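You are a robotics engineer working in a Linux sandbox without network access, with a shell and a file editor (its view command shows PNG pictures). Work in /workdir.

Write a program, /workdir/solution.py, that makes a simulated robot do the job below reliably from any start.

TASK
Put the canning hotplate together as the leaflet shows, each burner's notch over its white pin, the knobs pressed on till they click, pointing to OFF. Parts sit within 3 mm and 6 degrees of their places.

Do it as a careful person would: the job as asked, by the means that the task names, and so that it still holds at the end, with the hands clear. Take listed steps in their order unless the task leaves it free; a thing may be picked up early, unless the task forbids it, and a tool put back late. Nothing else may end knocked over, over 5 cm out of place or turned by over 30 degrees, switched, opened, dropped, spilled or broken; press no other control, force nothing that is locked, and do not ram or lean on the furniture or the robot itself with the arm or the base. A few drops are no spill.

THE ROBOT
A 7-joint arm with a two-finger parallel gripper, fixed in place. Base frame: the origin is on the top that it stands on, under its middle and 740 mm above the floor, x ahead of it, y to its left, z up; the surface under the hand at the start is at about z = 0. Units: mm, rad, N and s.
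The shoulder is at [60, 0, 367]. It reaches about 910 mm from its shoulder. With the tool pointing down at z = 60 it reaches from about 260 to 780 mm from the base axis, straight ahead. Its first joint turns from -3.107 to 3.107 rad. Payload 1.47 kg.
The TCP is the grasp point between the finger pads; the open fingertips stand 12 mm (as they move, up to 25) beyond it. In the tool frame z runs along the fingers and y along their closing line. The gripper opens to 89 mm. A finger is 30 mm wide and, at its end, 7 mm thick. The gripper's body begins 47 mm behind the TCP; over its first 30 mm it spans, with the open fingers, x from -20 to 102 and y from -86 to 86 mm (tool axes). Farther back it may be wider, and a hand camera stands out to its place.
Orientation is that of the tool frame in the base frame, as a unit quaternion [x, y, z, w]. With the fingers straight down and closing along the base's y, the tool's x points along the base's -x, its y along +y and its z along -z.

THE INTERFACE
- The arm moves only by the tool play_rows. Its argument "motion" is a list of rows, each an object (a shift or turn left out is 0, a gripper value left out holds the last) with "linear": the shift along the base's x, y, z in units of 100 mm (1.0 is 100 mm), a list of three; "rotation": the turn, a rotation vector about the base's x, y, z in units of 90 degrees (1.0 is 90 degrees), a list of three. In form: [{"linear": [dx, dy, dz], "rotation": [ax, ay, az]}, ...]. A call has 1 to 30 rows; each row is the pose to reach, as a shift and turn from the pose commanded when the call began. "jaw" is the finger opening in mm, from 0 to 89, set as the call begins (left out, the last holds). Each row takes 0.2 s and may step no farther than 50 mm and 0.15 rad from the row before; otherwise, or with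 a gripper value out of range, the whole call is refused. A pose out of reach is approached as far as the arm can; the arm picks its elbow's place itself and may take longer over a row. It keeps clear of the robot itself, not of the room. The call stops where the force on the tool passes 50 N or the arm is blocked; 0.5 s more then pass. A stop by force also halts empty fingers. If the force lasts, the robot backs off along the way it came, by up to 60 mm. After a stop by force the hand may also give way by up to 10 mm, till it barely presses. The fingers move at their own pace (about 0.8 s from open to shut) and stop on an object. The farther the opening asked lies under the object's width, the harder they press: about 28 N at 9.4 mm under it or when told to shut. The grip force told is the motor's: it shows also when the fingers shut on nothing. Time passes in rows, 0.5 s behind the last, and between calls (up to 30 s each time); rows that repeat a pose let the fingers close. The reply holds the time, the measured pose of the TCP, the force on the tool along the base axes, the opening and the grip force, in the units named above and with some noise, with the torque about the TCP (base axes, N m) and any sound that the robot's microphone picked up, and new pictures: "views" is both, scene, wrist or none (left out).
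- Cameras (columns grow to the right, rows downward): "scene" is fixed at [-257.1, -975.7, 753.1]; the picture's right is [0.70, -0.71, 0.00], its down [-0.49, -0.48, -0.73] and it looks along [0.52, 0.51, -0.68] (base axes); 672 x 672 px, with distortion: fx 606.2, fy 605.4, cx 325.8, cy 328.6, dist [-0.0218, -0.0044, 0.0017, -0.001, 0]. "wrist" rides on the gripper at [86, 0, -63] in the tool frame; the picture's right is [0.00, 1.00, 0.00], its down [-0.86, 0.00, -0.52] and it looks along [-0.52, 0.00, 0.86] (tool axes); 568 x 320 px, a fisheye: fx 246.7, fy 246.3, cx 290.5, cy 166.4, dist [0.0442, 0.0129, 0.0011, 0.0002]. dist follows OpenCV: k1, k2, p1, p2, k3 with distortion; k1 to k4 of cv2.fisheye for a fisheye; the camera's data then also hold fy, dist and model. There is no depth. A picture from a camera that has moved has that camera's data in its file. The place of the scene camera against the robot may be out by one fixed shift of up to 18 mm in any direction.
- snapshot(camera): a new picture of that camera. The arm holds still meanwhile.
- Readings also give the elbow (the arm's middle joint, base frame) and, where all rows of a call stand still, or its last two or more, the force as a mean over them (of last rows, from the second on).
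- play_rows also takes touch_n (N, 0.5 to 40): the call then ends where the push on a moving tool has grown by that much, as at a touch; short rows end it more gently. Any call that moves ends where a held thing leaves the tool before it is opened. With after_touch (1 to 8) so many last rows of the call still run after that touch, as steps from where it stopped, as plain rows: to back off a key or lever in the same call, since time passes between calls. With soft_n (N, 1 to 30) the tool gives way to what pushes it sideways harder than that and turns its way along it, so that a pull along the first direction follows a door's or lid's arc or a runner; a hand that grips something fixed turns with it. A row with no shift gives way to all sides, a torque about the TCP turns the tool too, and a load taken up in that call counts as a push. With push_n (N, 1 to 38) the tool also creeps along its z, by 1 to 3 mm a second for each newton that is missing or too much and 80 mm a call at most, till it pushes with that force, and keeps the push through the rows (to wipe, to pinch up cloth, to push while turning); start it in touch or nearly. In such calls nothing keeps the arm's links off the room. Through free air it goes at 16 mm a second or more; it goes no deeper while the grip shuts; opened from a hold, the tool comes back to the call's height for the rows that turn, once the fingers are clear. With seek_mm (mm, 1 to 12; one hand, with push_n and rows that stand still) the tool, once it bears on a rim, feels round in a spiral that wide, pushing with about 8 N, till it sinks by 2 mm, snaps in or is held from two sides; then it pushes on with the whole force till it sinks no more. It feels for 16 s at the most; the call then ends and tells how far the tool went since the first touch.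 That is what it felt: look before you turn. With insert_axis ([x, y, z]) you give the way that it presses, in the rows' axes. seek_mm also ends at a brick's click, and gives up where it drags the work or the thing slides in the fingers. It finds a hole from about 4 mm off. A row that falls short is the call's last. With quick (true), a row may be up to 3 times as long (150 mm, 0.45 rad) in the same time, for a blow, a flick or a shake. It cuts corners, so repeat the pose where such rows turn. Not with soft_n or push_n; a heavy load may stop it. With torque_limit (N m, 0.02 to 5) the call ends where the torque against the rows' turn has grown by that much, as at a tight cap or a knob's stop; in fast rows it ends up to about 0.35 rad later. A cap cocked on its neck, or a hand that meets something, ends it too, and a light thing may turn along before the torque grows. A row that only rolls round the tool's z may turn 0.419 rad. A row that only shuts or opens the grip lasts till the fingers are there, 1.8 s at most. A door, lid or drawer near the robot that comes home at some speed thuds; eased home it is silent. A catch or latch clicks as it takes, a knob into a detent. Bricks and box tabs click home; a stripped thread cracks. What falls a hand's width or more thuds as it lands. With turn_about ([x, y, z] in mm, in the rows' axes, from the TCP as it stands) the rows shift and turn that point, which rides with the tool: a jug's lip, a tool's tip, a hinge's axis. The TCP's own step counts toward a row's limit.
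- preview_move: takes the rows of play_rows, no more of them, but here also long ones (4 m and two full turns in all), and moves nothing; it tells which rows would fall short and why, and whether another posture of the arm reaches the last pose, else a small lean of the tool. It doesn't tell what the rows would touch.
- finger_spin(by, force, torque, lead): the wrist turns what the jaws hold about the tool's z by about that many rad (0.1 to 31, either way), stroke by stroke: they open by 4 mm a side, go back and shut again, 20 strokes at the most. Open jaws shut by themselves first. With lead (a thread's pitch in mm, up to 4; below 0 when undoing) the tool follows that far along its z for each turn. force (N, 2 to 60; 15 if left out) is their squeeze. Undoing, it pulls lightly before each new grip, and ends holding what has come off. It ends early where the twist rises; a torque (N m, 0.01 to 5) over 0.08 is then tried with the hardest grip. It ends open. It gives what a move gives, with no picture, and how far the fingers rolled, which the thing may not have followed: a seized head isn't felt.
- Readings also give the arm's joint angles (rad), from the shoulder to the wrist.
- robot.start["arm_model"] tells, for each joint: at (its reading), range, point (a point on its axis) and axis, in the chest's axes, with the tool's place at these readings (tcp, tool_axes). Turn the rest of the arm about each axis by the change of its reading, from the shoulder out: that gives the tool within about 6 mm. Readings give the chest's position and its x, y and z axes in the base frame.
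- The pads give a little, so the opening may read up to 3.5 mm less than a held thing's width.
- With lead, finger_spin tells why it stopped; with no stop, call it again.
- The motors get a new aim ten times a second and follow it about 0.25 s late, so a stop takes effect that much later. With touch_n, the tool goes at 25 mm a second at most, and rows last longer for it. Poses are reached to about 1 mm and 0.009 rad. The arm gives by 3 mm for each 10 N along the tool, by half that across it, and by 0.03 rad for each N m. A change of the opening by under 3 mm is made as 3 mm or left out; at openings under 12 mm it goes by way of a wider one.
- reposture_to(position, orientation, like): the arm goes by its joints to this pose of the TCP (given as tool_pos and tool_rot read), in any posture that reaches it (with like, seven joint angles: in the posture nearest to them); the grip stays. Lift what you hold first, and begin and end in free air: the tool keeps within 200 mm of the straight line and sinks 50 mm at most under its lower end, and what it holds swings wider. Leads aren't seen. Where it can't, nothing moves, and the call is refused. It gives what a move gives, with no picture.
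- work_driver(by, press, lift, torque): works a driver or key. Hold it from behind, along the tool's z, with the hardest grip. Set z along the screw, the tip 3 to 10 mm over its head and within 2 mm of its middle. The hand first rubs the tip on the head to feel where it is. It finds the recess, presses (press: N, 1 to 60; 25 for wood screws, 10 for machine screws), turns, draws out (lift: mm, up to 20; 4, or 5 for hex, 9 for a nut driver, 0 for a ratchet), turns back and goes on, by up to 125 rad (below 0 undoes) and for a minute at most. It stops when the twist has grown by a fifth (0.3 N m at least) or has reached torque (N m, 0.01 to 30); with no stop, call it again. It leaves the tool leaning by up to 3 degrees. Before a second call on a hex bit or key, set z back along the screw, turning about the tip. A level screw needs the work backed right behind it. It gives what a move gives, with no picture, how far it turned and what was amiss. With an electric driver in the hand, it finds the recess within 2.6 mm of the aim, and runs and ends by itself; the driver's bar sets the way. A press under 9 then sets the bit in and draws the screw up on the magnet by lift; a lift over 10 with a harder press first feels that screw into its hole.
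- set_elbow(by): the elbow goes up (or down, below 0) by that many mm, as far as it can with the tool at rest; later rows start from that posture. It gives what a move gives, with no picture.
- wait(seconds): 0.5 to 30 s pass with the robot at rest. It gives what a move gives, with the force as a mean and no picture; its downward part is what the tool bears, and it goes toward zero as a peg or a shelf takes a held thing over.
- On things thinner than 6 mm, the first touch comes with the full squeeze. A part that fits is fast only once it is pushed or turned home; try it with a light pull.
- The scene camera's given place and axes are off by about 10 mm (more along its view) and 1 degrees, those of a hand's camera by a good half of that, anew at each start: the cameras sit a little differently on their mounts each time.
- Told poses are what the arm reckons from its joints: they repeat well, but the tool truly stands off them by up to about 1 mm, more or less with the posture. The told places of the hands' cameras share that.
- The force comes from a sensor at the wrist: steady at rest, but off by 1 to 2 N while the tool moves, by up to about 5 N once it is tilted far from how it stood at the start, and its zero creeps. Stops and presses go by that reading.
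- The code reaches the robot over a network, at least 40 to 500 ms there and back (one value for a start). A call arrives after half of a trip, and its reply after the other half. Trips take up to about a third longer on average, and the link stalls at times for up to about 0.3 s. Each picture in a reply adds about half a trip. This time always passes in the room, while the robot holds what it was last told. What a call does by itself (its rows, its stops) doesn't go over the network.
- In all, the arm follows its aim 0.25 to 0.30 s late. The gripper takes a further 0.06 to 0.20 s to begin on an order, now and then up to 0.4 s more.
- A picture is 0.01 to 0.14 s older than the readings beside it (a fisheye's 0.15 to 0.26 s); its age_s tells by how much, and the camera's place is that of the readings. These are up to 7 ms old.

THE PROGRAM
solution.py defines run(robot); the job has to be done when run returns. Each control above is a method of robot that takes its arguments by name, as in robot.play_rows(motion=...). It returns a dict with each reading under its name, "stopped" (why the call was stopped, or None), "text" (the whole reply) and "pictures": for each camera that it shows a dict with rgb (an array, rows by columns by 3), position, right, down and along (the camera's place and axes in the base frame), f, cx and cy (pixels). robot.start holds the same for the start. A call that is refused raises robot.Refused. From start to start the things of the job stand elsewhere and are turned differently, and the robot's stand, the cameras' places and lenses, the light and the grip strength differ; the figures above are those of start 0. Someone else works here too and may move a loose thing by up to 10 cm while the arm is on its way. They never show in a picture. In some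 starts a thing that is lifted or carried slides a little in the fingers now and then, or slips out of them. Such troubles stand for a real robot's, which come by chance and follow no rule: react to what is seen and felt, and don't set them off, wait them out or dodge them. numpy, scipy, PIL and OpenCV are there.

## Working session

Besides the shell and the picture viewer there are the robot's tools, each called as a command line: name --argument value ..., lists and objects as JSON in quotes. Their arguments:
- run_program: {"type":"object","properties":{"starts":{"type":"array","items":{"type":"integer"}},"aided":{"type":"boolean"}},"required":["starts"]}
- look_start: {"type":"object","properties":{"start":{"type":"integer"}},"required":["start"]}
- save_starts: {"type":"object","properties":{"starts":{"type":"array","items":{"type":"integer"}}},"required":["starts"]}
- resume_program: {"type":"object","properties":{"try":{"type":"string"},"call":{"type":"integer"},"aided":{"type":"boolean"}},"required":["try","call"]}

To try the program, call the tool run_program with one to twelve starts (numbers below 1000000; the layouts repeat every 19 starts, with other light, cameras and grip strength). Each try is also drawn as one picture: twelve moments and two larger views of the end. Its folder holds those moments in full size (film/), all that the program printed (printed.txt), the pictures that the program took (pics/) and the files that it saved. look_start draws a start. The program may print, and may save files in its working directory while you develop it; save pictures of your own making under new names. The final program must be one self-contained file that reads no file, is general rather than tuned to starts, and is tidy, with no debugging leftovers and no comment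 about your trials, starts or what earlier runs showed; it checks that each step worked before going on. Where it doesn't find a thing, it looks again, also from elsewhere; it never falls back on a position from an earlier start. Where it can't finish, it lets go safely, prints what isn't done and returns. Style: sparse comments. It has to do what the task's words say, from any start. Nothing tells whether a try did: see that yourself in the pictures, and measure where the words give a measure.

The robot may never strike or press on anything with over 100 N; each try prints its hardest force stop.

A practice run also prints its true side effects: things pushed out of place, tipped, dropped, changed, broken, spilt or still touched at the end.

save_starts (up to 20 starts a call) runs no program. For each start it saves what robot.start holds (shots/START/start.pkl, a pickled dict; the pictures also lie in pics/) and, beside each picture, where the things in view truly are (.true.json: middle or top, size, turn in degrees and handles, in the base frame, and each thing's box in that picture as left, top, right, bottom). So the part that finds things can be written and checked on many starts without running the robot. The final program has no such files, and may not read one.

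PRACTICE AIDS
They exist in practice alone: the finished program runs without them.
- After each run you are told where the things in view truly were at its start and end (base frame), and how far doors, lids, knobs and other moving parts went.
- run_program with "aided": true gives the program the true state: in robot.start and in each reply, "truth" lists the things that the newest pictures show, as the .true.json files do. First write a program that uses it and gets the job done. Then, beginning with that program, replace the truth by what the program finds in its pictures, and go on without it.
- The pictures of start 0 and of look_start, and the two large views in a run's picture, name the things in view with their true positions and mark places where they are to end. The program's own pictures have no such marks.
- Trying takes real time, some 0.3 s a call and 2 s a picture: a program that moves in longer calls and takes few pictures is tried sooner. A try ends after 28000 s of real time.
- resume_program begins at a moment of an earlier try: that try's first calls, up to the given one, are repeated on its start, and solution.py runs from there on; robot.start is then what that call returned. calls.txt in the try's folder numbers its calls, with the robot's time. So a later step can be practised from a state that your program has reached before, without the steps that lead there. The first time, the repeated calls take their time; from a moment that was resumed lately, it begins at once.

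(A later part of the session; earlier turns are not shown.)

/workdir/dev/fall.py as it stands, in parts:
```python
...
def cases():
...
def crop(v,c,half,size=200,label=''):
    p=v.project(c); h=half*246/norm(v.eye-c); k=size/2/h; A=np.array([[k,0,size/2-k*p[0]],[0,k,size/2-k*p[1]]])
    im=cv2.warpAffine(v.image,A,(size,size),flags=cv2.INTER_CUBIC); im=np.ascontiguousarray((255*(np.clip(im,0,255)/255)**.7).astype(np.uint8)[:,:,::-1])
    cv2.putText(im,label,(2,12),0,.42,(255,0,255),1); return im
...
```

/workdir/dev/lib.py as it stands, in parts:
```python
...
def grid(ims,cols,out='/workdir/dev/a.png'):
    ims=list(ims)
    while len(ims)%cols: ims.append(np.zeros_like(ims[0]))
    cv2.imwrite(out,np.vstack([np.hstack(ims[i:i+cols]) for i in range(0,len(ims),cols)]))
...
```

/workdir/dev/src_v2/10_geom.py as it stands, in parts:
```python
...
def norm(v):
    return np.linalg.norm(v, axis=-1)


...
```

```bash
cd /workdir; cat dev/f1.py dev/fall.py dev/log.py dev/lib.py dev/scatter.py dev/s.sh; ls runs | tail -30
```

```text
from fall import *
import lib, time, multiprocessing as mp
OUT=[]
lib.say=lambda *a: OUT.append(a[-1])
C=list(cases())
def job(i):
    c=C[i]; S=c['shape']; OUT.clear(); t=time.time(); s=''
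    for v in [c['far']]+c['views'][:1]:
        pts,col,seen=v.flat(8+S.sighted_at,c['centre'],60+1.5*S.radius,STEP); sc=S.likeness(col,seen)[0]*seen
        near=norm((pts-c['centre'])[...,:2])<18; k=np.unravel_index(np.argmax(sc*near),sc.shape); s+=f' sc {sc[k]:.2f}'
        g=upright(*pts[k][:2],8)
        T,m=S.fallen_fit(g,[v],()); s+=f' tilt {tilt(T)/DEG:3.0f} m {m:.2f} d {norm(S.middle(T)-c["centre"]):4.1f} |'
    T,m=S.fallen_fit(T,c['views'],())
    bad=abs(tilt(T)/DEG-c['tilt'])>8 or norm(S.middle(T)-c['centre'])>3
    return f"{i:2d} {S.name[:17]:17s} {c['tilt']:3d} {s} joint {tilt(T)/DEG:3.0f} m {m:.2f} {(S.middle(T)-c['centre']).round(1)} col {S.colour_share(T,c['views'][0]):.1f} {'BAD' if bad else ''} {OUT[-1]} {time.time()-t:.0f}s"
if __name__=='__main__':
    for r in mp.Pool(2).imap(job,[int(a) for a in sys.argv[1:]] or range(len(C))): print(r,flush=True)
from lib import *
import re
def cases():
    for n in sorted(os.listdir('/workdir/runs')):
        if n[:3] not in ('026',): continue
        L=loadrun(n); plate,mount=calof(n); cur=None
        for l in open(f'/workdir/runs/{n}/say.txt'):
            m=re.match(r'\[(\d+) t\d+\] (LIES|PIC) (.*) \[(.*)\] (\d+)',l)
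            if not m: continue
            v=View(L[int(m[1])],mount)
            if m[2]=='LIES':
                if cur: yield cur
                cur=dict(run=n,call=int(m[1]),shape=SH[m[3]],centre=np.array(eval(m[4])),tilt=int(m[5]),far=v,views=[],plate=plate,truth=L[int(m[1])]['truth'])
            else: cur['views'].append(v)
        if cur: yield cur
def crop(v,c,half,size=200,label=''):
    p=v.project(c); h=half*246/norm(v.eye-c); k=size/2/h; A=np.array([[k,0,size/2-k*p[0]],[0,k,size/2-k*p[1]]])
    im=cv2.warpAffine(v.image,A,(size,size),flags=cv2.INTER_CUBIC); im=np.ascontiguousarray((255*(np.clip(im,0,255)/255)**.7).astype(np.uint8)[:,:,::-1])
    cv2.putText(im,label,(2,12),0,.42,(255,0,255),1); return im
if __name__=='__main__':
    ims=[]
    for i,c in enumerate(cases()):
        if c['tilt']>5:
            for v in c['views'][:3]: ims.append(crop(v,c['centre'],c['shape'].radius*1.7,label=f"{i} {c['run'][-2:]} tilt {c['tilt']}"))
    grid(ims,9)


# ---- dev logging
import pickle as _pk, time as _tm, traceback as _tb
class Tap:
    def __init__(s, r): s._r = r; s.log = [s._lite('start', {}, r.start)]; s.start = r.start; s.Refused = r.Refused
    def _lite(s, name, kw, r):
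        d = {k: v for k, v in r.items() if k != 'pictures'}
        d['pictures'] = {c: {k: (cv2.imencode('.png', v)[1] if k == 'rgb' else v) for k, v in p.items()} for c, p in (r.get('pictures') or {}).items() if c == 'wrist'}
        d['call'] = name; d['kw'] = kw; return d
    def __getattr__(s, name):
        def f(**kw):
            
            if len(s.log) > 700: raise Watchdog()
            r = getattr(s._r, name)(**kw); s.log.append(s._lite(name, kw, r)); return r
        return f
TAP = None
def say(*a):
    print(f"[{len(TAP.log) - 1} t{TAP.log[-1].get('t', 0):.0f}]", *a, file=LOG, flush=True)
def extra(r):
    std = ('t','tool_pos','tool_rot','ft_force','wrist_torque','width','grasp_force','joint angles','elbow','chest position','chest axes',"joints allow a turn about the tool's z of",'truth')
    return [l[:200] for l in r['text'].split('\n') if l.split(':')[0] not in std]
def truth_of(b, item, T):
    c = [t for t in b.arm.reply.get('truth', []) if item.shape.name in t['name']]
    if not c: return ''
    m = apply(T, UP * item.shape.height / 2); t = min(c, key=lambda t: norm(t['centre'] - m))
    y = wrap(heading(T) / DEG - t['yaw'] - (-90 if 'head' in t['name'] else 90), 360 / item.shape.symmetry)
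    return f"ERR {m - t['centre']} tilt {t['tilt']}" + (f" yaw {y:.1f}" if item.shape.symmetry < 9 else '')
class Watchdog(BaseException): pass
def _bark(*a): raise Watchdog()
_run = run
def run(robot):
    global TAP, LOG
    LOG = open('say.txt', 'w')
    np.set_printoptions(precision=1, suppress=True, linewidth=200)
    TAP = Tap(robot); t = _tm.time(); c = _tm.process_time()
    import signal
    try: signal.signal(signal.SIGVTALRM, _bark); signal.setitimer(signal.ITIMER_VIRTUAL, 600)
    except Exception as e: print('no watchdog', e)
    try: _run(TAP)
    except (Exception, Watchdog): print(_tb.format_exc())
    finally:
        _pk.dump(TAP.log, open('log.pkl', 'wb')); print('calls', len(TAP.log), 'real', round(_tm.time() - t), 'cpu', round(_tm.process_time() - c), 'sim', TAP.log[-1].get('t'))
import glob, pickle, sys, numpy as np, cv2
def source(upto='99'):
    return ''.join(open(f).read() for f in sorted(glob.glob('/workdir/src/*.py')) if f.split('/')[-1][:2] <= upto)
exec(compile(source(), 'all', 'exec'))
np.set_printoptions(precision=2, suppress=True, linewidth=200)
M17 = pose([1.53,3.4,-.52], np.radians([.59,-.37,-.07]))
def rd(path): return pickle.load(open('/workdir/runs/'+path+'.pkl','rb'))
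def overlay(view, shape, T, size=480, half=None, reach=2, others=(), gamma=.8, label=''):
    f = find_edges(view, shape, T, reach, others)
    allp = view.project(apply(T, shape.edges(apply(inv(T), view.eye))[0]))
    allp = allp[view.framed(allp,0)] if view.framed(allp,0).any() else np.array([[284,160.]])
    c = (allp.min(0)+allp.max(0))/2; half = half or (allp.max(0)-allp.min(0)).max()/2+12
    k = size/(2*half); A = np.array([[k,0,size/2-k*c[0]],[0,k,size/2-k*c[1]]])
    im = cv2.warpAffine(view.image, A, (size,size), flags=cv2.INTER_CUBIC)
    im = np.ascontiguousarray((255*(np.clip(im,0,255)/255)**gamma).astype(np.uint8)[:,:,::-1])
    if len(f[0]):
        px = view.project(apply(T,f[0])); r = misfit(view,T,f)
        for p,n,e,s in zip(px,f[1],r,f[3]):
            q = (A@np.r_[p,1]*16).astype(int)
            cv2.circle(im,tuple(map(int,q)),20,(0,255,0) if abs(e)<1.2 and s>.3 else (0,0,255),-1,cv2.LINE_AA,4)
    cv2.putText(im,label,(4,16),0,.5,(255,0,255),2)
    return im
def grid(ims,cols,out='/workdir/dev/a.png'):
    ims=list(ims)
    while len(ims)%cols: ims.append(np.zeros_like(ims[0]))
    cv2.imwrite(out,np.vstack([np.hstack(ims[i:i+cols]) for i in range(0,len(ims),cols)]))
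def loadlog(run):
    d=sorted(glob.glob(f'/workdir/runs/{int(run):03d}_*'))[0]; L=pickle.load(open(d+'/log.pkl','rb'))
    for r in L:
        for p in r['pictures'].values(): p['rgb']=cv2.imdecode(p['rgb'],1)
    return d,L
def loadrun(name):
    d='/workdir/runs/'+name; L=pickle.load(open(d+'/log.pkl','rb'))
    for r in L:
        for p in r['pictures'].values(): p['rgb']=cv2.imdecode(p['rgb'],1)
    return L
def pics(L): return [(i,r) for i,r in enumerate(L) if 'wrist' in r['pictures']]
def tag(im,s):
    im=np.ascontiguousarray(im[:,:,::-1].astype(np.uint8)); cv2.putText(im,s,(40,16),0,.5,(255,0,255),2); return im
import os
SH={'drip ring':Ring(),'large burner head':Head('large',28),'small burner head':Head('small',22),'large burner cap':Cap('large',29),'small burner cap':Cap('small',23),'pan support':Support(),'canning hotplate knob':Knob()}
def survey_sets():
    H=Hotplate()
    for n in sorted(os.listdir('/workdir/runs')):
        if n[:3] not in ('009','010') or n in ('010_start8','010_start22'): continue
        L=loadrun(n); P=pics(L); plate,mount=pickle.load(open(f'/workdir/runs/{n}/cal.pkl','rb'))
        yield n,plate,[View(r,mount) for i,r in P[-(2 if n[:3]=='009' else 4):]],[t for t in L[0]['truth'] if t['name'] in SH]
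def calof(name):
    f=f'/workdir/runs/{name}/cal2.pkl'
    if not os.path.exists(f):
        P=pics(loadrun(name)); H=Hotplate()
        k=[i for i in range(1,8) if find_hotplate(View(P[i][1],np.eye(4)),H) is not None][0]
        pickle.dump(calibrate(H,find_hotplate(View(P[k][1],np.eye(4)),H),[View(r,np.eye(4)) for i,r in P[k+1:k+7]])[:2],open(f,'wb'))
    return pickle.load(open(f,'rb'))
def true_T(r,shape,near):
    t=min([t for t in r['truth'] if shape.name in t['name']],key=lambda t:norm(np.array(t['centre'])-near))
    return upright(*t['centre'][:2],t['centre'][2]-shape.height/2,(t['yaw']+(-90 if 'head' in t['name'] else 90))*DEG),t


def run(robot):
    rng = np.random.default_rng(int(abs(robot.start['tool_pos'][0]) * 10))
    steps = leaflet_steps(); F = Fitter(Arm(robot), [s.shape for s in steps]); arm = F.arm
    F.find_plate(); F.search(lambda: len(F.known()) == 10)
    import pickle; pickle.dump((F.plate, F.mount), open('cal2.pkl', 'wb'))
    for k in (2, 3, 4, 5, 8, 9, 1):
        item = F.items[k]
        try:
            F.examine(item); T0 = item.T
            F.take(item, F.plate @ steps[k].place)
            arm.glide(raised(arm.tool, 20), 6)
            pts = np.vstack([hand_points(round(item.shape.width)), hand_points(round(min(89, item.shape.width + 25))), apply(inv(F.held), item.shape.points)])
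            for n in range(300):
                a = rng.uniform(0, 6.3); ang = rng.uniform(75, 110) * DEG
                T = pose(T0[:3, 3] + UP * rng.uniform(50, 90 + n / 3) + arm.chain.outward(T0) * rng.uniform(0, 40 + n / 4), around(a) * ang) @ spun(heading(T0) + rng.uniform(-1, 1)) @ pose(-UP * 10)
                G = T @ F.held
                if clearance([G], pts, F.obstacles())[0] > 15 and arm.chain.strain([G])[0] < 1 and arm.route(G, pts, F.obstacles()): break
            else: G = raised(arm.tool, 80)
            say('drop', item.shape.name, n, round(ang / DEG), G[:3, 3], arm.go(G, pts, F.obstacles()), arm.width, arm.reply['joint angles'])
            arm.hold(4, jaw=float(min(89, item.shape.width + 25))); F.load = None
            arm.glide(raised(arm.tool, 50), 20)
            item.T = upright(*T[:2, 3], 8)
            v = F.look(item.middle, 300, 0, 24 * DEG)
            c = [t for t in arm.reply['truth'] if item.shape.name in t['name']]
            t = min(c, key=lambda t: norm(t['centre'] - item.middle)); say('LIES', t['name'], t['centre'], t['tilt'])
            item.T = upright(*t['centre'][:2], t['centre'][2] - item.shape.height / 2 + 5); item.last_seen = item.middle
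            for roll in (None, 80 * DEG, -80 * DEG):
                F.look(np.array(t['centre']), 125 + 1.3 * item.shape.radius, roll)
                say('PIC', t['name'], t['centre'], t['tilt'])
        except (Trouble, ValueError) as e:
            say('TROUBLE', e); F.free_hand()
    for y in (-340, 340): F.look(apply(F.plate, (-30, y, -45)), 380, -45 * DEG, 24 * DEG)
#!/bin/bash
# compact view of say.txt
grep -vE 'sight|   plate' /workdir/runs/$1/say.txt | sed -E "s/stopped in row ([0-9]+): the force on the tool changed by as much/touch\1/; s/; the commanded pose is now the measured one//; s/it sank and bears again, or is held from two sides/sank/; s/the tool went since the first touch/went/; s/  +/ /g; s/\[ /[/g; s/ \]/]/g" | cut -c1-${2:-230}
018_start9
019_start14
020_start21
020_start22
020_start24
020_start25
020_start26
020_start29
020_start30
020_start31
020_start32
020_start37
021_start25
022_start31
023_start38
023_start39
023_start40
023_start41
023_start42
023_start43
023_start44
023_start45
024_start42
025_start42
026_start39
026_start42
026_start46
026_start47
026_start50
026_start51
```

```bash
cd /workdir/dev; python3 fall.py; time python3 f1.py 2>&1 | cut -c1-260
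```

```text
 0 large burner head   0  sc 0.94 tilt  20 m 1.00 d  7.0 | sc 0.83 tilt  25 m 0.95 d  2.9 | joint   2 m 0.93 [-0.4 -0.1  0.8] col 1.0  [(179, 0.9), (2, 0.88), (2, 0.88), (2, 0.93)] 1s
 1 small burner head  38  sc 1.05 tilt  54 m 0.98 d  6.2 | sc 0.95 tilt  37 m 0.96 d  1.2 | joint  37 m 0.95 [-0.5  0.1 -0.3] col 1.0  [(10, 0.67), (37, 0.95), (37, 0.95), (37, 0.95)] 1s
 2 large burner cap    0  sc 1.07 tilt   3 m 0.87 d  2.5 | sc 1.08 tilt   1 m 0.98 d  1.8 | joint   0 m 0.98 [-0.6 -0.6  1.2] col 0.9  [(166, 0.67), (175, 0.67), (0, 0.98), (1, 0.98)] 1s
 3 small burner cap  180  sc 0.09 tilt 150 m 0.44 d 11.4 | sc 0.32 tilt 172 m 0.53 d  9.1 | joint 176 m 0.58 [-1.2 -0.2  1.7] col 1.0  [(97, 0.41), (89, 0.44), (176, 0.58), (175, 0.58)] 1s
 4 knob              118  sc 0.99 tilt 121 m 1.00 d 11.0 | sc 0.87 tilt 117 m 0.95 d  0.8 | joint 115 m 0.93 [ 0.6 -0.5  1.6] col 1.0  [(114, 0.83), (115, 0.92), (115, 0.93), (115, 0.93)] 2s
 5 knob              107  sc 0.84 tilt 111 m 0.85 d  2.6 | sc 0.80 tilt 102 m 0.93 d  6.3 | joint 104 m 0.86 [-0.1 -0.7  3.3] col 0.9 BAD [(86, 0.63), (100, 0.74), (105, 0.85), (104, 0.86)] 2s
 6 drip ring         180  sc 0.77 tilt   9 m 0.74 d  2.8 | sc 0.79 tilt 174 m 0.74 d  5.7 | joint 173 m 0.77 [ 0.2 -0.2  4.5] col 1.0 BAD [(172, 0.74), (173, 0.77), (12, 0.43)] 0s
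 7 large burner head   0  sc 1.03 tilt  12 m 0.96 d  7.6 | sc 0.68 tilt   1 m 0.93 d  0.9 | joint   1 m 0.95 [ 0.4  0.2 -0.2] col 1.0  [(179, 0.91), (1, 0.95), (2, 0.93), (1, 0.95)] 1s
 8 small burner head  24  sc 0.76 tilt 149 m 0.79 d  7.6 | sc 0.73 tilt  13 m 0.89 d  3.7 | joint  17 m 0.85 [-1.5  1.9  2.1] col 1.0 BAD [(3, 0.83), (8, 0.84), (17, 0.85), (178, 0.8)] 1s
 9 large burner cap  180  sc 1.27 tilt 179 m 1.00 d  4.6 | sc 1.21 tilt 180 m 0.99 d  4.0 | joint 177 m 0.94 [ 0.5 -0.2 -0.2] col 1.0  [(105, 0.27), (1, 1.0), (177, 0.94), (177, 0.94)] 1s
10 small burner cap    0  sc 1.02 tilt 153 m 0.76 d 10.2 | sc 0.91 tilt 166 m 0.74 d  6.9 | joint 166 m 0.67 [ 1.2 -0.4  5. ] col 1.0 BAD [(132, 0.53), (23, 0.76), (150, 0.66), (166, 0.67)] 1s
11 knob                0  sc 1.04 tilt 170 m 1.00 d  7.6 | sc 0.94 tilt   0 m 1.00 d  1.3 | joint   0 m 0.99 [0.5 1.  0.5] col 0.9  [(177, 0.87), (177, 0.87), (0, 0.99), (0, 0.99)] 2s
12 knob               93  sc 0.38 tilt  93 m 0.99 d  3.0 | sc 0.51 tilt  93 m 0.96 d  0.7 | joint  93 m 0.99 [ 0.3  0.1 -0.8] col 1.0  [(111, 0.38), (93, 0.99), (93, 0.99), (93, 0.99)] 2s
13 drip ring           0  sc 0.83 tilt   3 m 0.98 d  1.4 | sc 0.90 tilt   5 m 0.80 d  3.1 | joint   0 m 0.85 [-0.  -0.  -0.2] col 1.0  [(178, 0.66), (0, 0.85), (0, 0.84)] 0s
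14 large burner head   0  sc 0.17 tilt  46 m 0.62 d  9.8 | sc 0.80 tilt   3 m 0.95 d  1.0 | joint   2 m 0.94 [-0.1  0.1  1.4] col 1.0  [(3, 0.93), (177, 0.92), (0, 0.92), (2, 0.94)] 1s
15 small burner head  37  sc 0.84 tilt 139 m 0.88 d 18.8 | sc 0.84 tilt  24 m 0.88 d  3.5 | joint  36 m 0.86 [ 0.2 -0.1 -0.5] col 1.0  [(144, 0.83), (36, 0.86), (37, 0.85), (36, 0.84)] 1s
16 large burner cap  151  sc 0.86 tilt 154 m 0.90 d  2.9 | sc 0.73 tilt 153 m 0.78 d  1.4 | joint 154 m 0.80 [-0.5  0.4  0.1] col 1.0  [(98, 0.23), (28, 0.71), (154, 0.79), (154, 0.8)] 1s
17 small burner cap   90  sc 0.22 tilt 149 m 0.56 d  6.6 | sc 0.20 tilt 140 m 0.45 d 14.6 | joint 137 m 0.35 [-9.8 -7.5  5.3] col 0.4 BAD [(87, 0.29), (77, 0.37), (137, 0.35), (160, 0.32)] 1s
18 knob                0  sc 0.96 tilt 177 m 0.91 d  7.7 | sc 0.79 tilt   1 m 0.99 d  0.6 | joint   0 m 0.93 [-0.4 -0.3  0.2] col 1.0  [(176, 0.84), (176, 0.84), (0, 0.93), (0, 0.93)] 1s
19 knob                0  sc 0.95 tilt   0 m 1.00 d  0.2 | sc 0.94 tilt   1 m 0.99 d  3.5 | joint   1 m 0.97 [ 0.4 -0.2  4.8] col 0.9 BAD [(161, 0.86), (161, 0.86), (1, 0.97), (1, 0.97)] 2s
20 drip ring           0  sc 0.82 tilt   2 m 0.82 d  1.4 | sc 0.82 tilt   4 m 0.86 d  1.6 | joint 168 m 0.58 [ 0.5 -0.3 -8.8] col 1.0 BAD [(168, 0.58), (13, 0.55), (4, 0.23)] 0s
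21 large burner head   0  sc 0.60 tilt  10 m 1.00 d  1.9 | sc 0.84 tilt   2 m 0.98 d  1.9 | joint   1 m 0.95 [ 0.3 -0.   0.4] col 1.0  [(1, 0.93), (1, 0.95), (1, 0.93), (178, 0.94)] 1s
22 small burner head   6  sc 1.02 tilt   3 m 0.71 d  0.8 | sc 0.78 tilt  37 m 0.61 d  5.1 | joint  22 m 0.62 [-0.3  0.8  4.5] col 1.0 BAD [(19, 0.56), (22, 0.62), (9, 0.62), (23, 0.57)] 1s
23 large burner cap   90  sc 0.31 tilt  91 m 0.88 d  4.3 | sc 0.18 tilt  96 m 0.47 d 15.1 | joint 162 m 0.12 [ 18.5  12.1 -13.4] col 0.2 BAD [(85, 0.17), (89, 0.16), (86, 0.23), (162, 0.12)] 1s
24 small burner cap   90  sc 0.35 tilt 169 m 0.57 d 15.5 | sc 0.24 tilt 157 m 0.37 d 15.3 | joint 152 m 0.26 [-12.1  -5.9   7.8] col 0.5 BAD [(88, 0.3), (93, 0.35), (152, 0.26), (146, 0.26)] 1s
25 knob                0  sc 1.08 tilt 169 m 1.00 d  3.8 | sc 0.98 tilt   1 m 1.00 d  0.9 | joint   0 m 0.99 [ 0.  -0.1  0.8] col 0.9  [(179, 0.84), (179, 0.84), (0, 0.99), (0, 0.99)] 1s
26 knob                0  sc 1.01 tilt 170 m 0.98 d  4.8 | sc 1.00 tilt   0 m 0.97 d  1.5 | joint   0 m 0.98 [-0.2  0.1  1.9] col 1.0  [(164, 0.73), (164, 0.73), (0, 0.98), (0, 0.97)] 2s
27 drip ring           0  sc 0.21 tilt   4 m 0.65 d  7.9 | sc 0.51 tilt   9 m 0.43 d  9.5 | joint 179 m 0.50 [  0.2   0.3 -13.2] col 1.0 BAD [(179, 0.5), (20, 0.5), (22, 0.49)] 0s
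28 large burner head   0  sc 0.63 tilt  50 m 0.70 d 10.7 | sc 0.69 tilt   1 m 0.89 d  1.1 | joint 179 m 0.88 [-0.7  0.2 11.2] col 1.0 BAD [(1, 0.87), (179, 0.88), (1, 0.87), (1, 0.86)] 1s
29 small burner head  38  sc 0.76 tilt  37 m 0.80 d  7.9 | sc 0.82 tilt  48 m 0.80 d  4.7 | joint  38 m 0.83 [-0.   0.8  0.3] col 1.0  [(38, 0.8), (38, 0.83), (38, 0.78), (38, 0.81)] 1s
30 large burner cap    0  sc 0.89 tilt 151 m 0.70 d 10.3 | sc 0.89 tilt 167 m 0.78 d  8.7 | joint   5 m 0.80 [-0.8 -0.2  1.5] col 0.9  [(148, 0.57), (169, 0.67), (169, 0.65), (5, 0.8)] 1s
31 small burner cap    0  sc 1.10 tilt 142 m 0.88 d 26.9 | sc 1.04 tilt   4 m 0.98 d  7.2 | joint   4 m 0.99 [-0.2  1.  -0.4] col 1.0  [(161, 0.78), (159, 0.78), (5, 0.99), (4, 0.99)] 1s
32 knob                0  sc 1.08 tilt   1 m 0.99 d  2.2 | sc 0.88 tilt   0 m 1.00 d  1.9 | joint   1 m 0.98 [-0.9  1.   1.3] col 0.9  [(177, 0.81), (177, 0.81), (1, 0.98), (1, 0.98)] 1s
33 knob              118  sc 1.01 tilt 119 m 1.00 d  1.7 | sc 0.84 tilt 118 m 1.00 d  1.3 | joint 118 m 1.00 [0.2 0.8 0.5] col 1.0  [(93, 0.85), (118, 1.0), (118, 1.0), (118, 1.0)] 1s
34 drip ring           0  sc 0.81 tilt 138 m 0.79 d  6.1 | sc 0.84 tilt   2 m 0.90 d  2.5 | joint   1 m 0.88 [-0.2  0.3  1.2] col 1.0  [(171, 0.62), (1, 0.88), (1, 0.88)] 0s
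35 large burner head   0  sc 0.69 tilt  52 m 0.70 d  9.1 | sc 0.83 tilt   2 m 0.98 d  0.3 | joint   1 m 0.95 [0.1 0.  0.7] col 1.0  [(1, 0.95), (1, 0.95), (1, 0.95), (178, 0.95)] 1s
36 small burner head  38  sc 1.15 tilt  36 m 0.96 d  0.9 | sc 1.03 tilt  37 m 0.96 d  0.7 | joint  37 m 0.95 [ 0.4 -0.3  0.6] col 1.0  [(37, 0.95), (37, 0.94), (37, 0.94), (37, 0.94)] 1s
37 large burner cap    0  sc 0.04 tilt  86 m 0.37 d 30.5 | sc 0.02 tilt  90 m 0.74 d 30.3 | joint  91 m 0.76 [10.   7.9 21.4] col 0.0 BAD [(143, 0.34), (92, 0.73), (91, 0.71), (91, 0.76)] 1s
38 small burner cap  180  sc 1.15 tilt 176 m 0.99 d  7.1 | sc 0.86 tilt 179 m 0.77 d  1.8 | joint 175 m 0.74 [ 0.3  0.6 -3.4] col 1.0 BAD [(97, 0.33), (175, 0.74), (8, 0.22), (175, 0.7)] 1s
39 knob              118  sc 0.98 tilt 118 m 1.00 d  2.8 | sc 0.84 tilt 118 m 0.99 d  0.7 | joint 118 m 0.99 [-0.1  0.5  0.8] col 1.0  [(146, 0.62), (95, 0.7), (118, 0.99), (118, 0.99)] 1s
40 knob                0  sc 1.05 tilt 179 m 1.00 d  4.8 | sc 1.05 tilt   0 m 1.00 d  1.8 | joint   0 m 0.98 [-0.1 -0.7  2.5] col 1.0  [(174, 0.93), (174, 0.93), (0, 0.98), (0, 0.98)] 2s
41 drip ring           0  sc 0.82 tilt  10 m 0.81 d  5.4 | sc 0.81 tilt 165 m 0.60 d  7.9 | joint 171 m 0.68 [  0.2  -0.3 -12.2] col 1.0 BAD [(7, 0.27), (170, 0.54), (171, 0.68)] 0s
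real	0m23.286s
user	0m43.050s
sys	0m0.255s
```

View /workdir/dev/a.png

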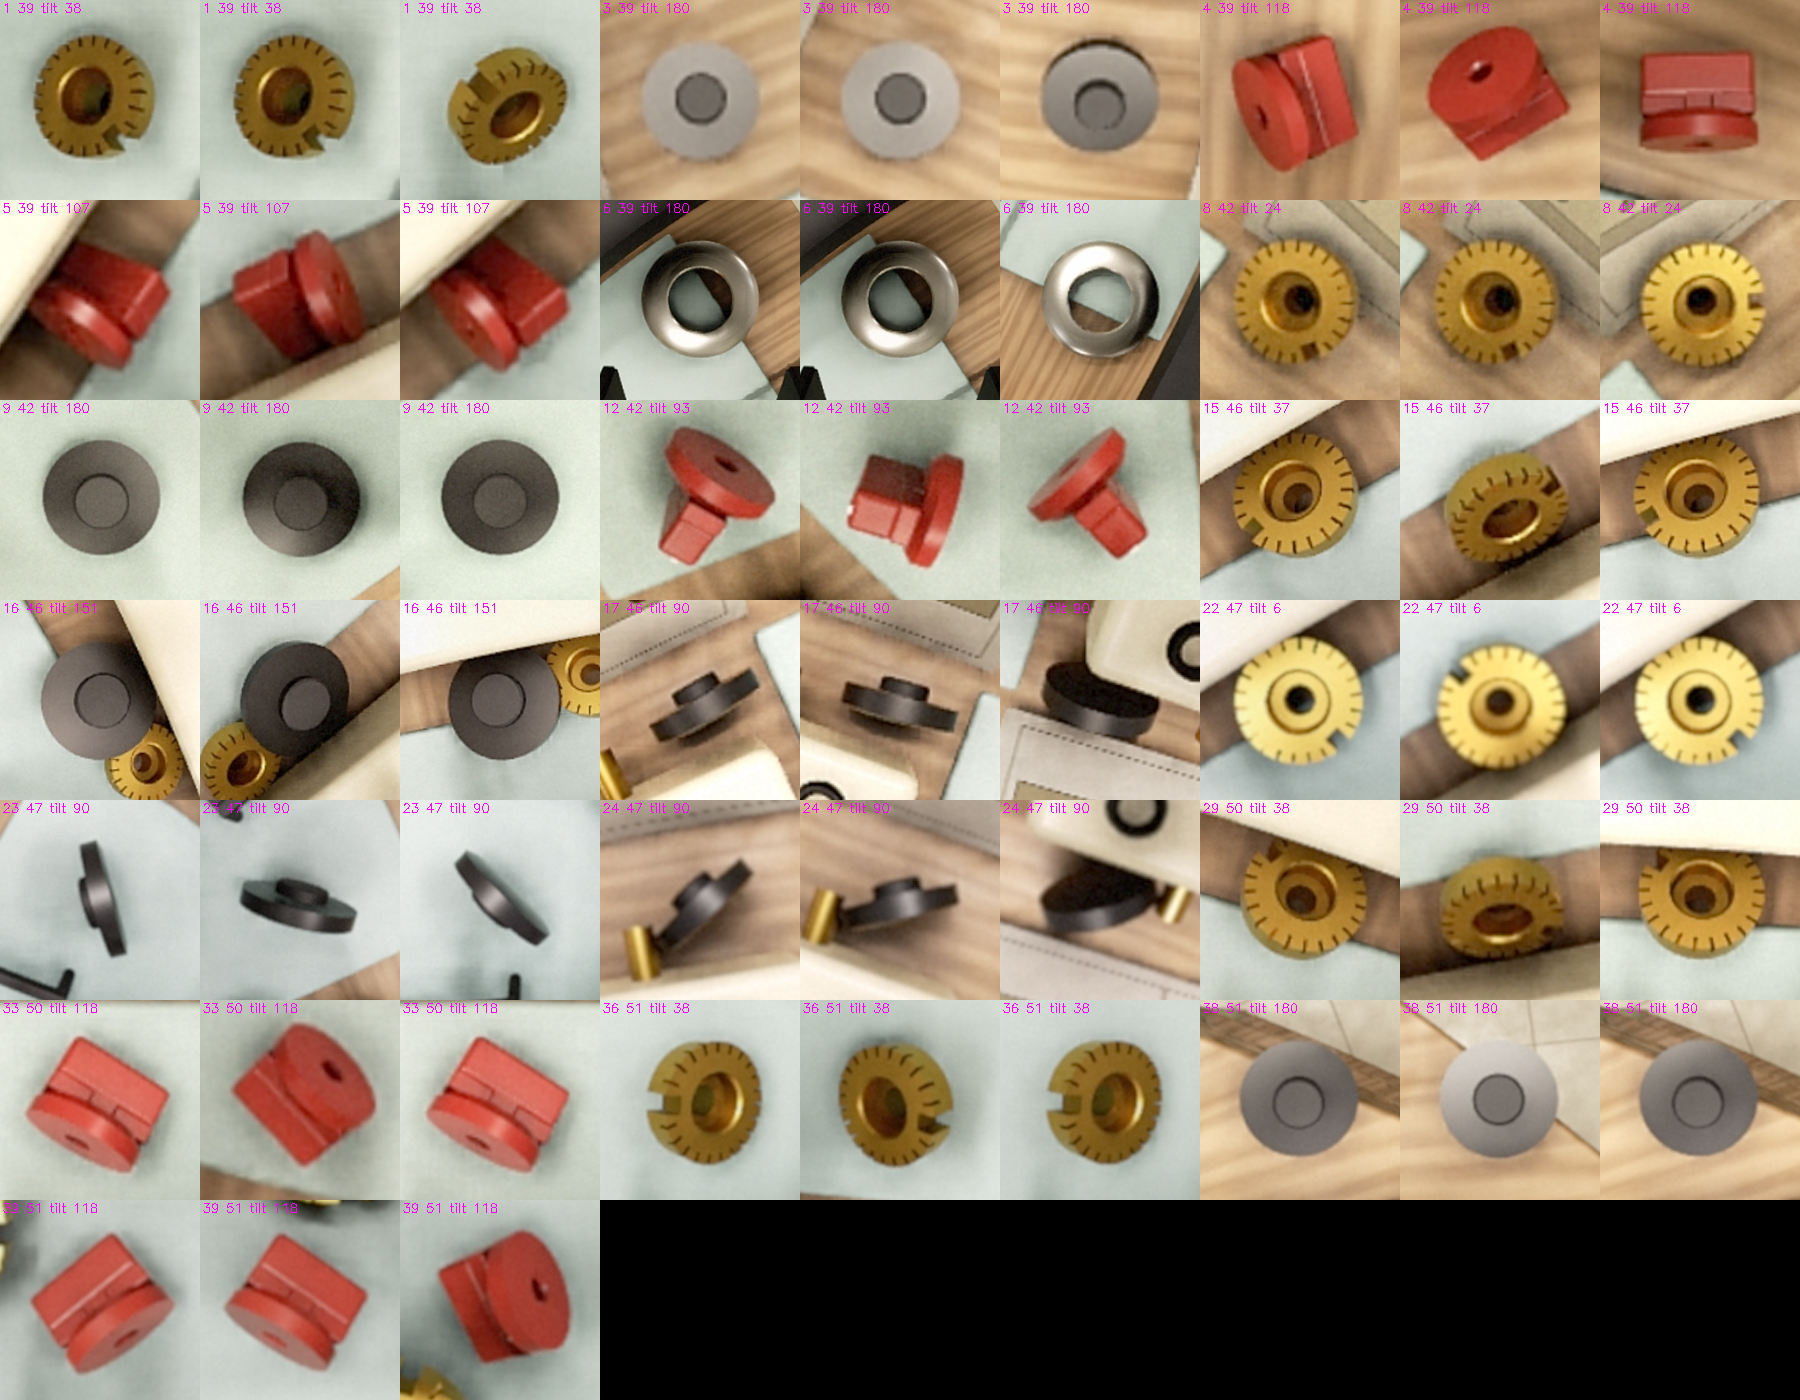

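```bash
cd /workdir/dev; cat > f2.py <<'E'
from fall import *
C=list(cases()); ims=[]
for i in [int(a) for a in sys.argv[1:]]:
    c=C[i]
    t=min([t for t in c['truth'] if c['shape'].name in t['name']],key=lambda t:norm(np.array(t['centre'])-c['centre']))
    print(i,t)
    for v in c['views'][:3]: ims.append(crop(v,c['centre'],c['shape'].radius*1.5,260,label=f"{i} {c['run'][-2:]} tilt {c['tilt']}"))
grid(ims,6)
E
python3 f2.py 0 7 14 21 28 35 22 8 | cut -c1-250
```

```text
0 {'name': 'large burner head', 'centre': [318.0, -605.0, 19.0], 'size': [55.0, 56.0, 22.0], 'yaw': -21.0, 'tilt': 0, 'foot_top_z': [8.0, 30.0]}
7 {'name': 'large burner head', 'centre': [394.0, -137.0, 19.0], 'size': [55.0, 56.0, 22.0], 'yaw': 75.0, 'tilt': 0, 'foot_top_z': [8.0, 30.0]}
14 {'name': 'large burner head', 'centre': [387.0, -648.0, 19.0], 'size': [55.0, 56.0, 22.0], 'yaw': 1.0, 'tilt': 0, 'foot_top_z': [8.0, 30.0]}
21 {'name': 'large burner head', 'centre': [330.0, -595.0, 19.0], 'size': [55.0, 56.0, 22.0], 'yaw': -26.0, 'tilt': 0, 'foot_top_z': [8.0, 30.0]}
28 {'name': 'large burner head', 'centre': [380.0, -412.0, 19.0], 'size': [55.0, 56.0, 22.0], 'yaw': 14.0, 'tilt': 0, 'foot_top_z': [8.0, 30.0]}
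35 {'name': 'large burner head', 'centre': [317.0, -498.0, 19.0], 'size': [55.0, 56.0, 22.0], 'yaw': -80.0, 'tilt': 0, 'foot_top_z': [8.0, 30.0]}
22 {'name': 'small burner head', 'centre': [282.0, -127.0, 19.0], 'size': [44.0, 44.0, 22.0], 'yaw': -163.0, 'tilt': 6, 'foot_top_z': [5.0, 32.0]}
8 {'name': 'small burner head', 'centre': [474.0, 293.0, 14.0], 'size': [44.0, 44.0, 22.0], 'yaw': -34.0, 'tilt': 24, 'foot_top_z': [-7.0, 34.0]}
```

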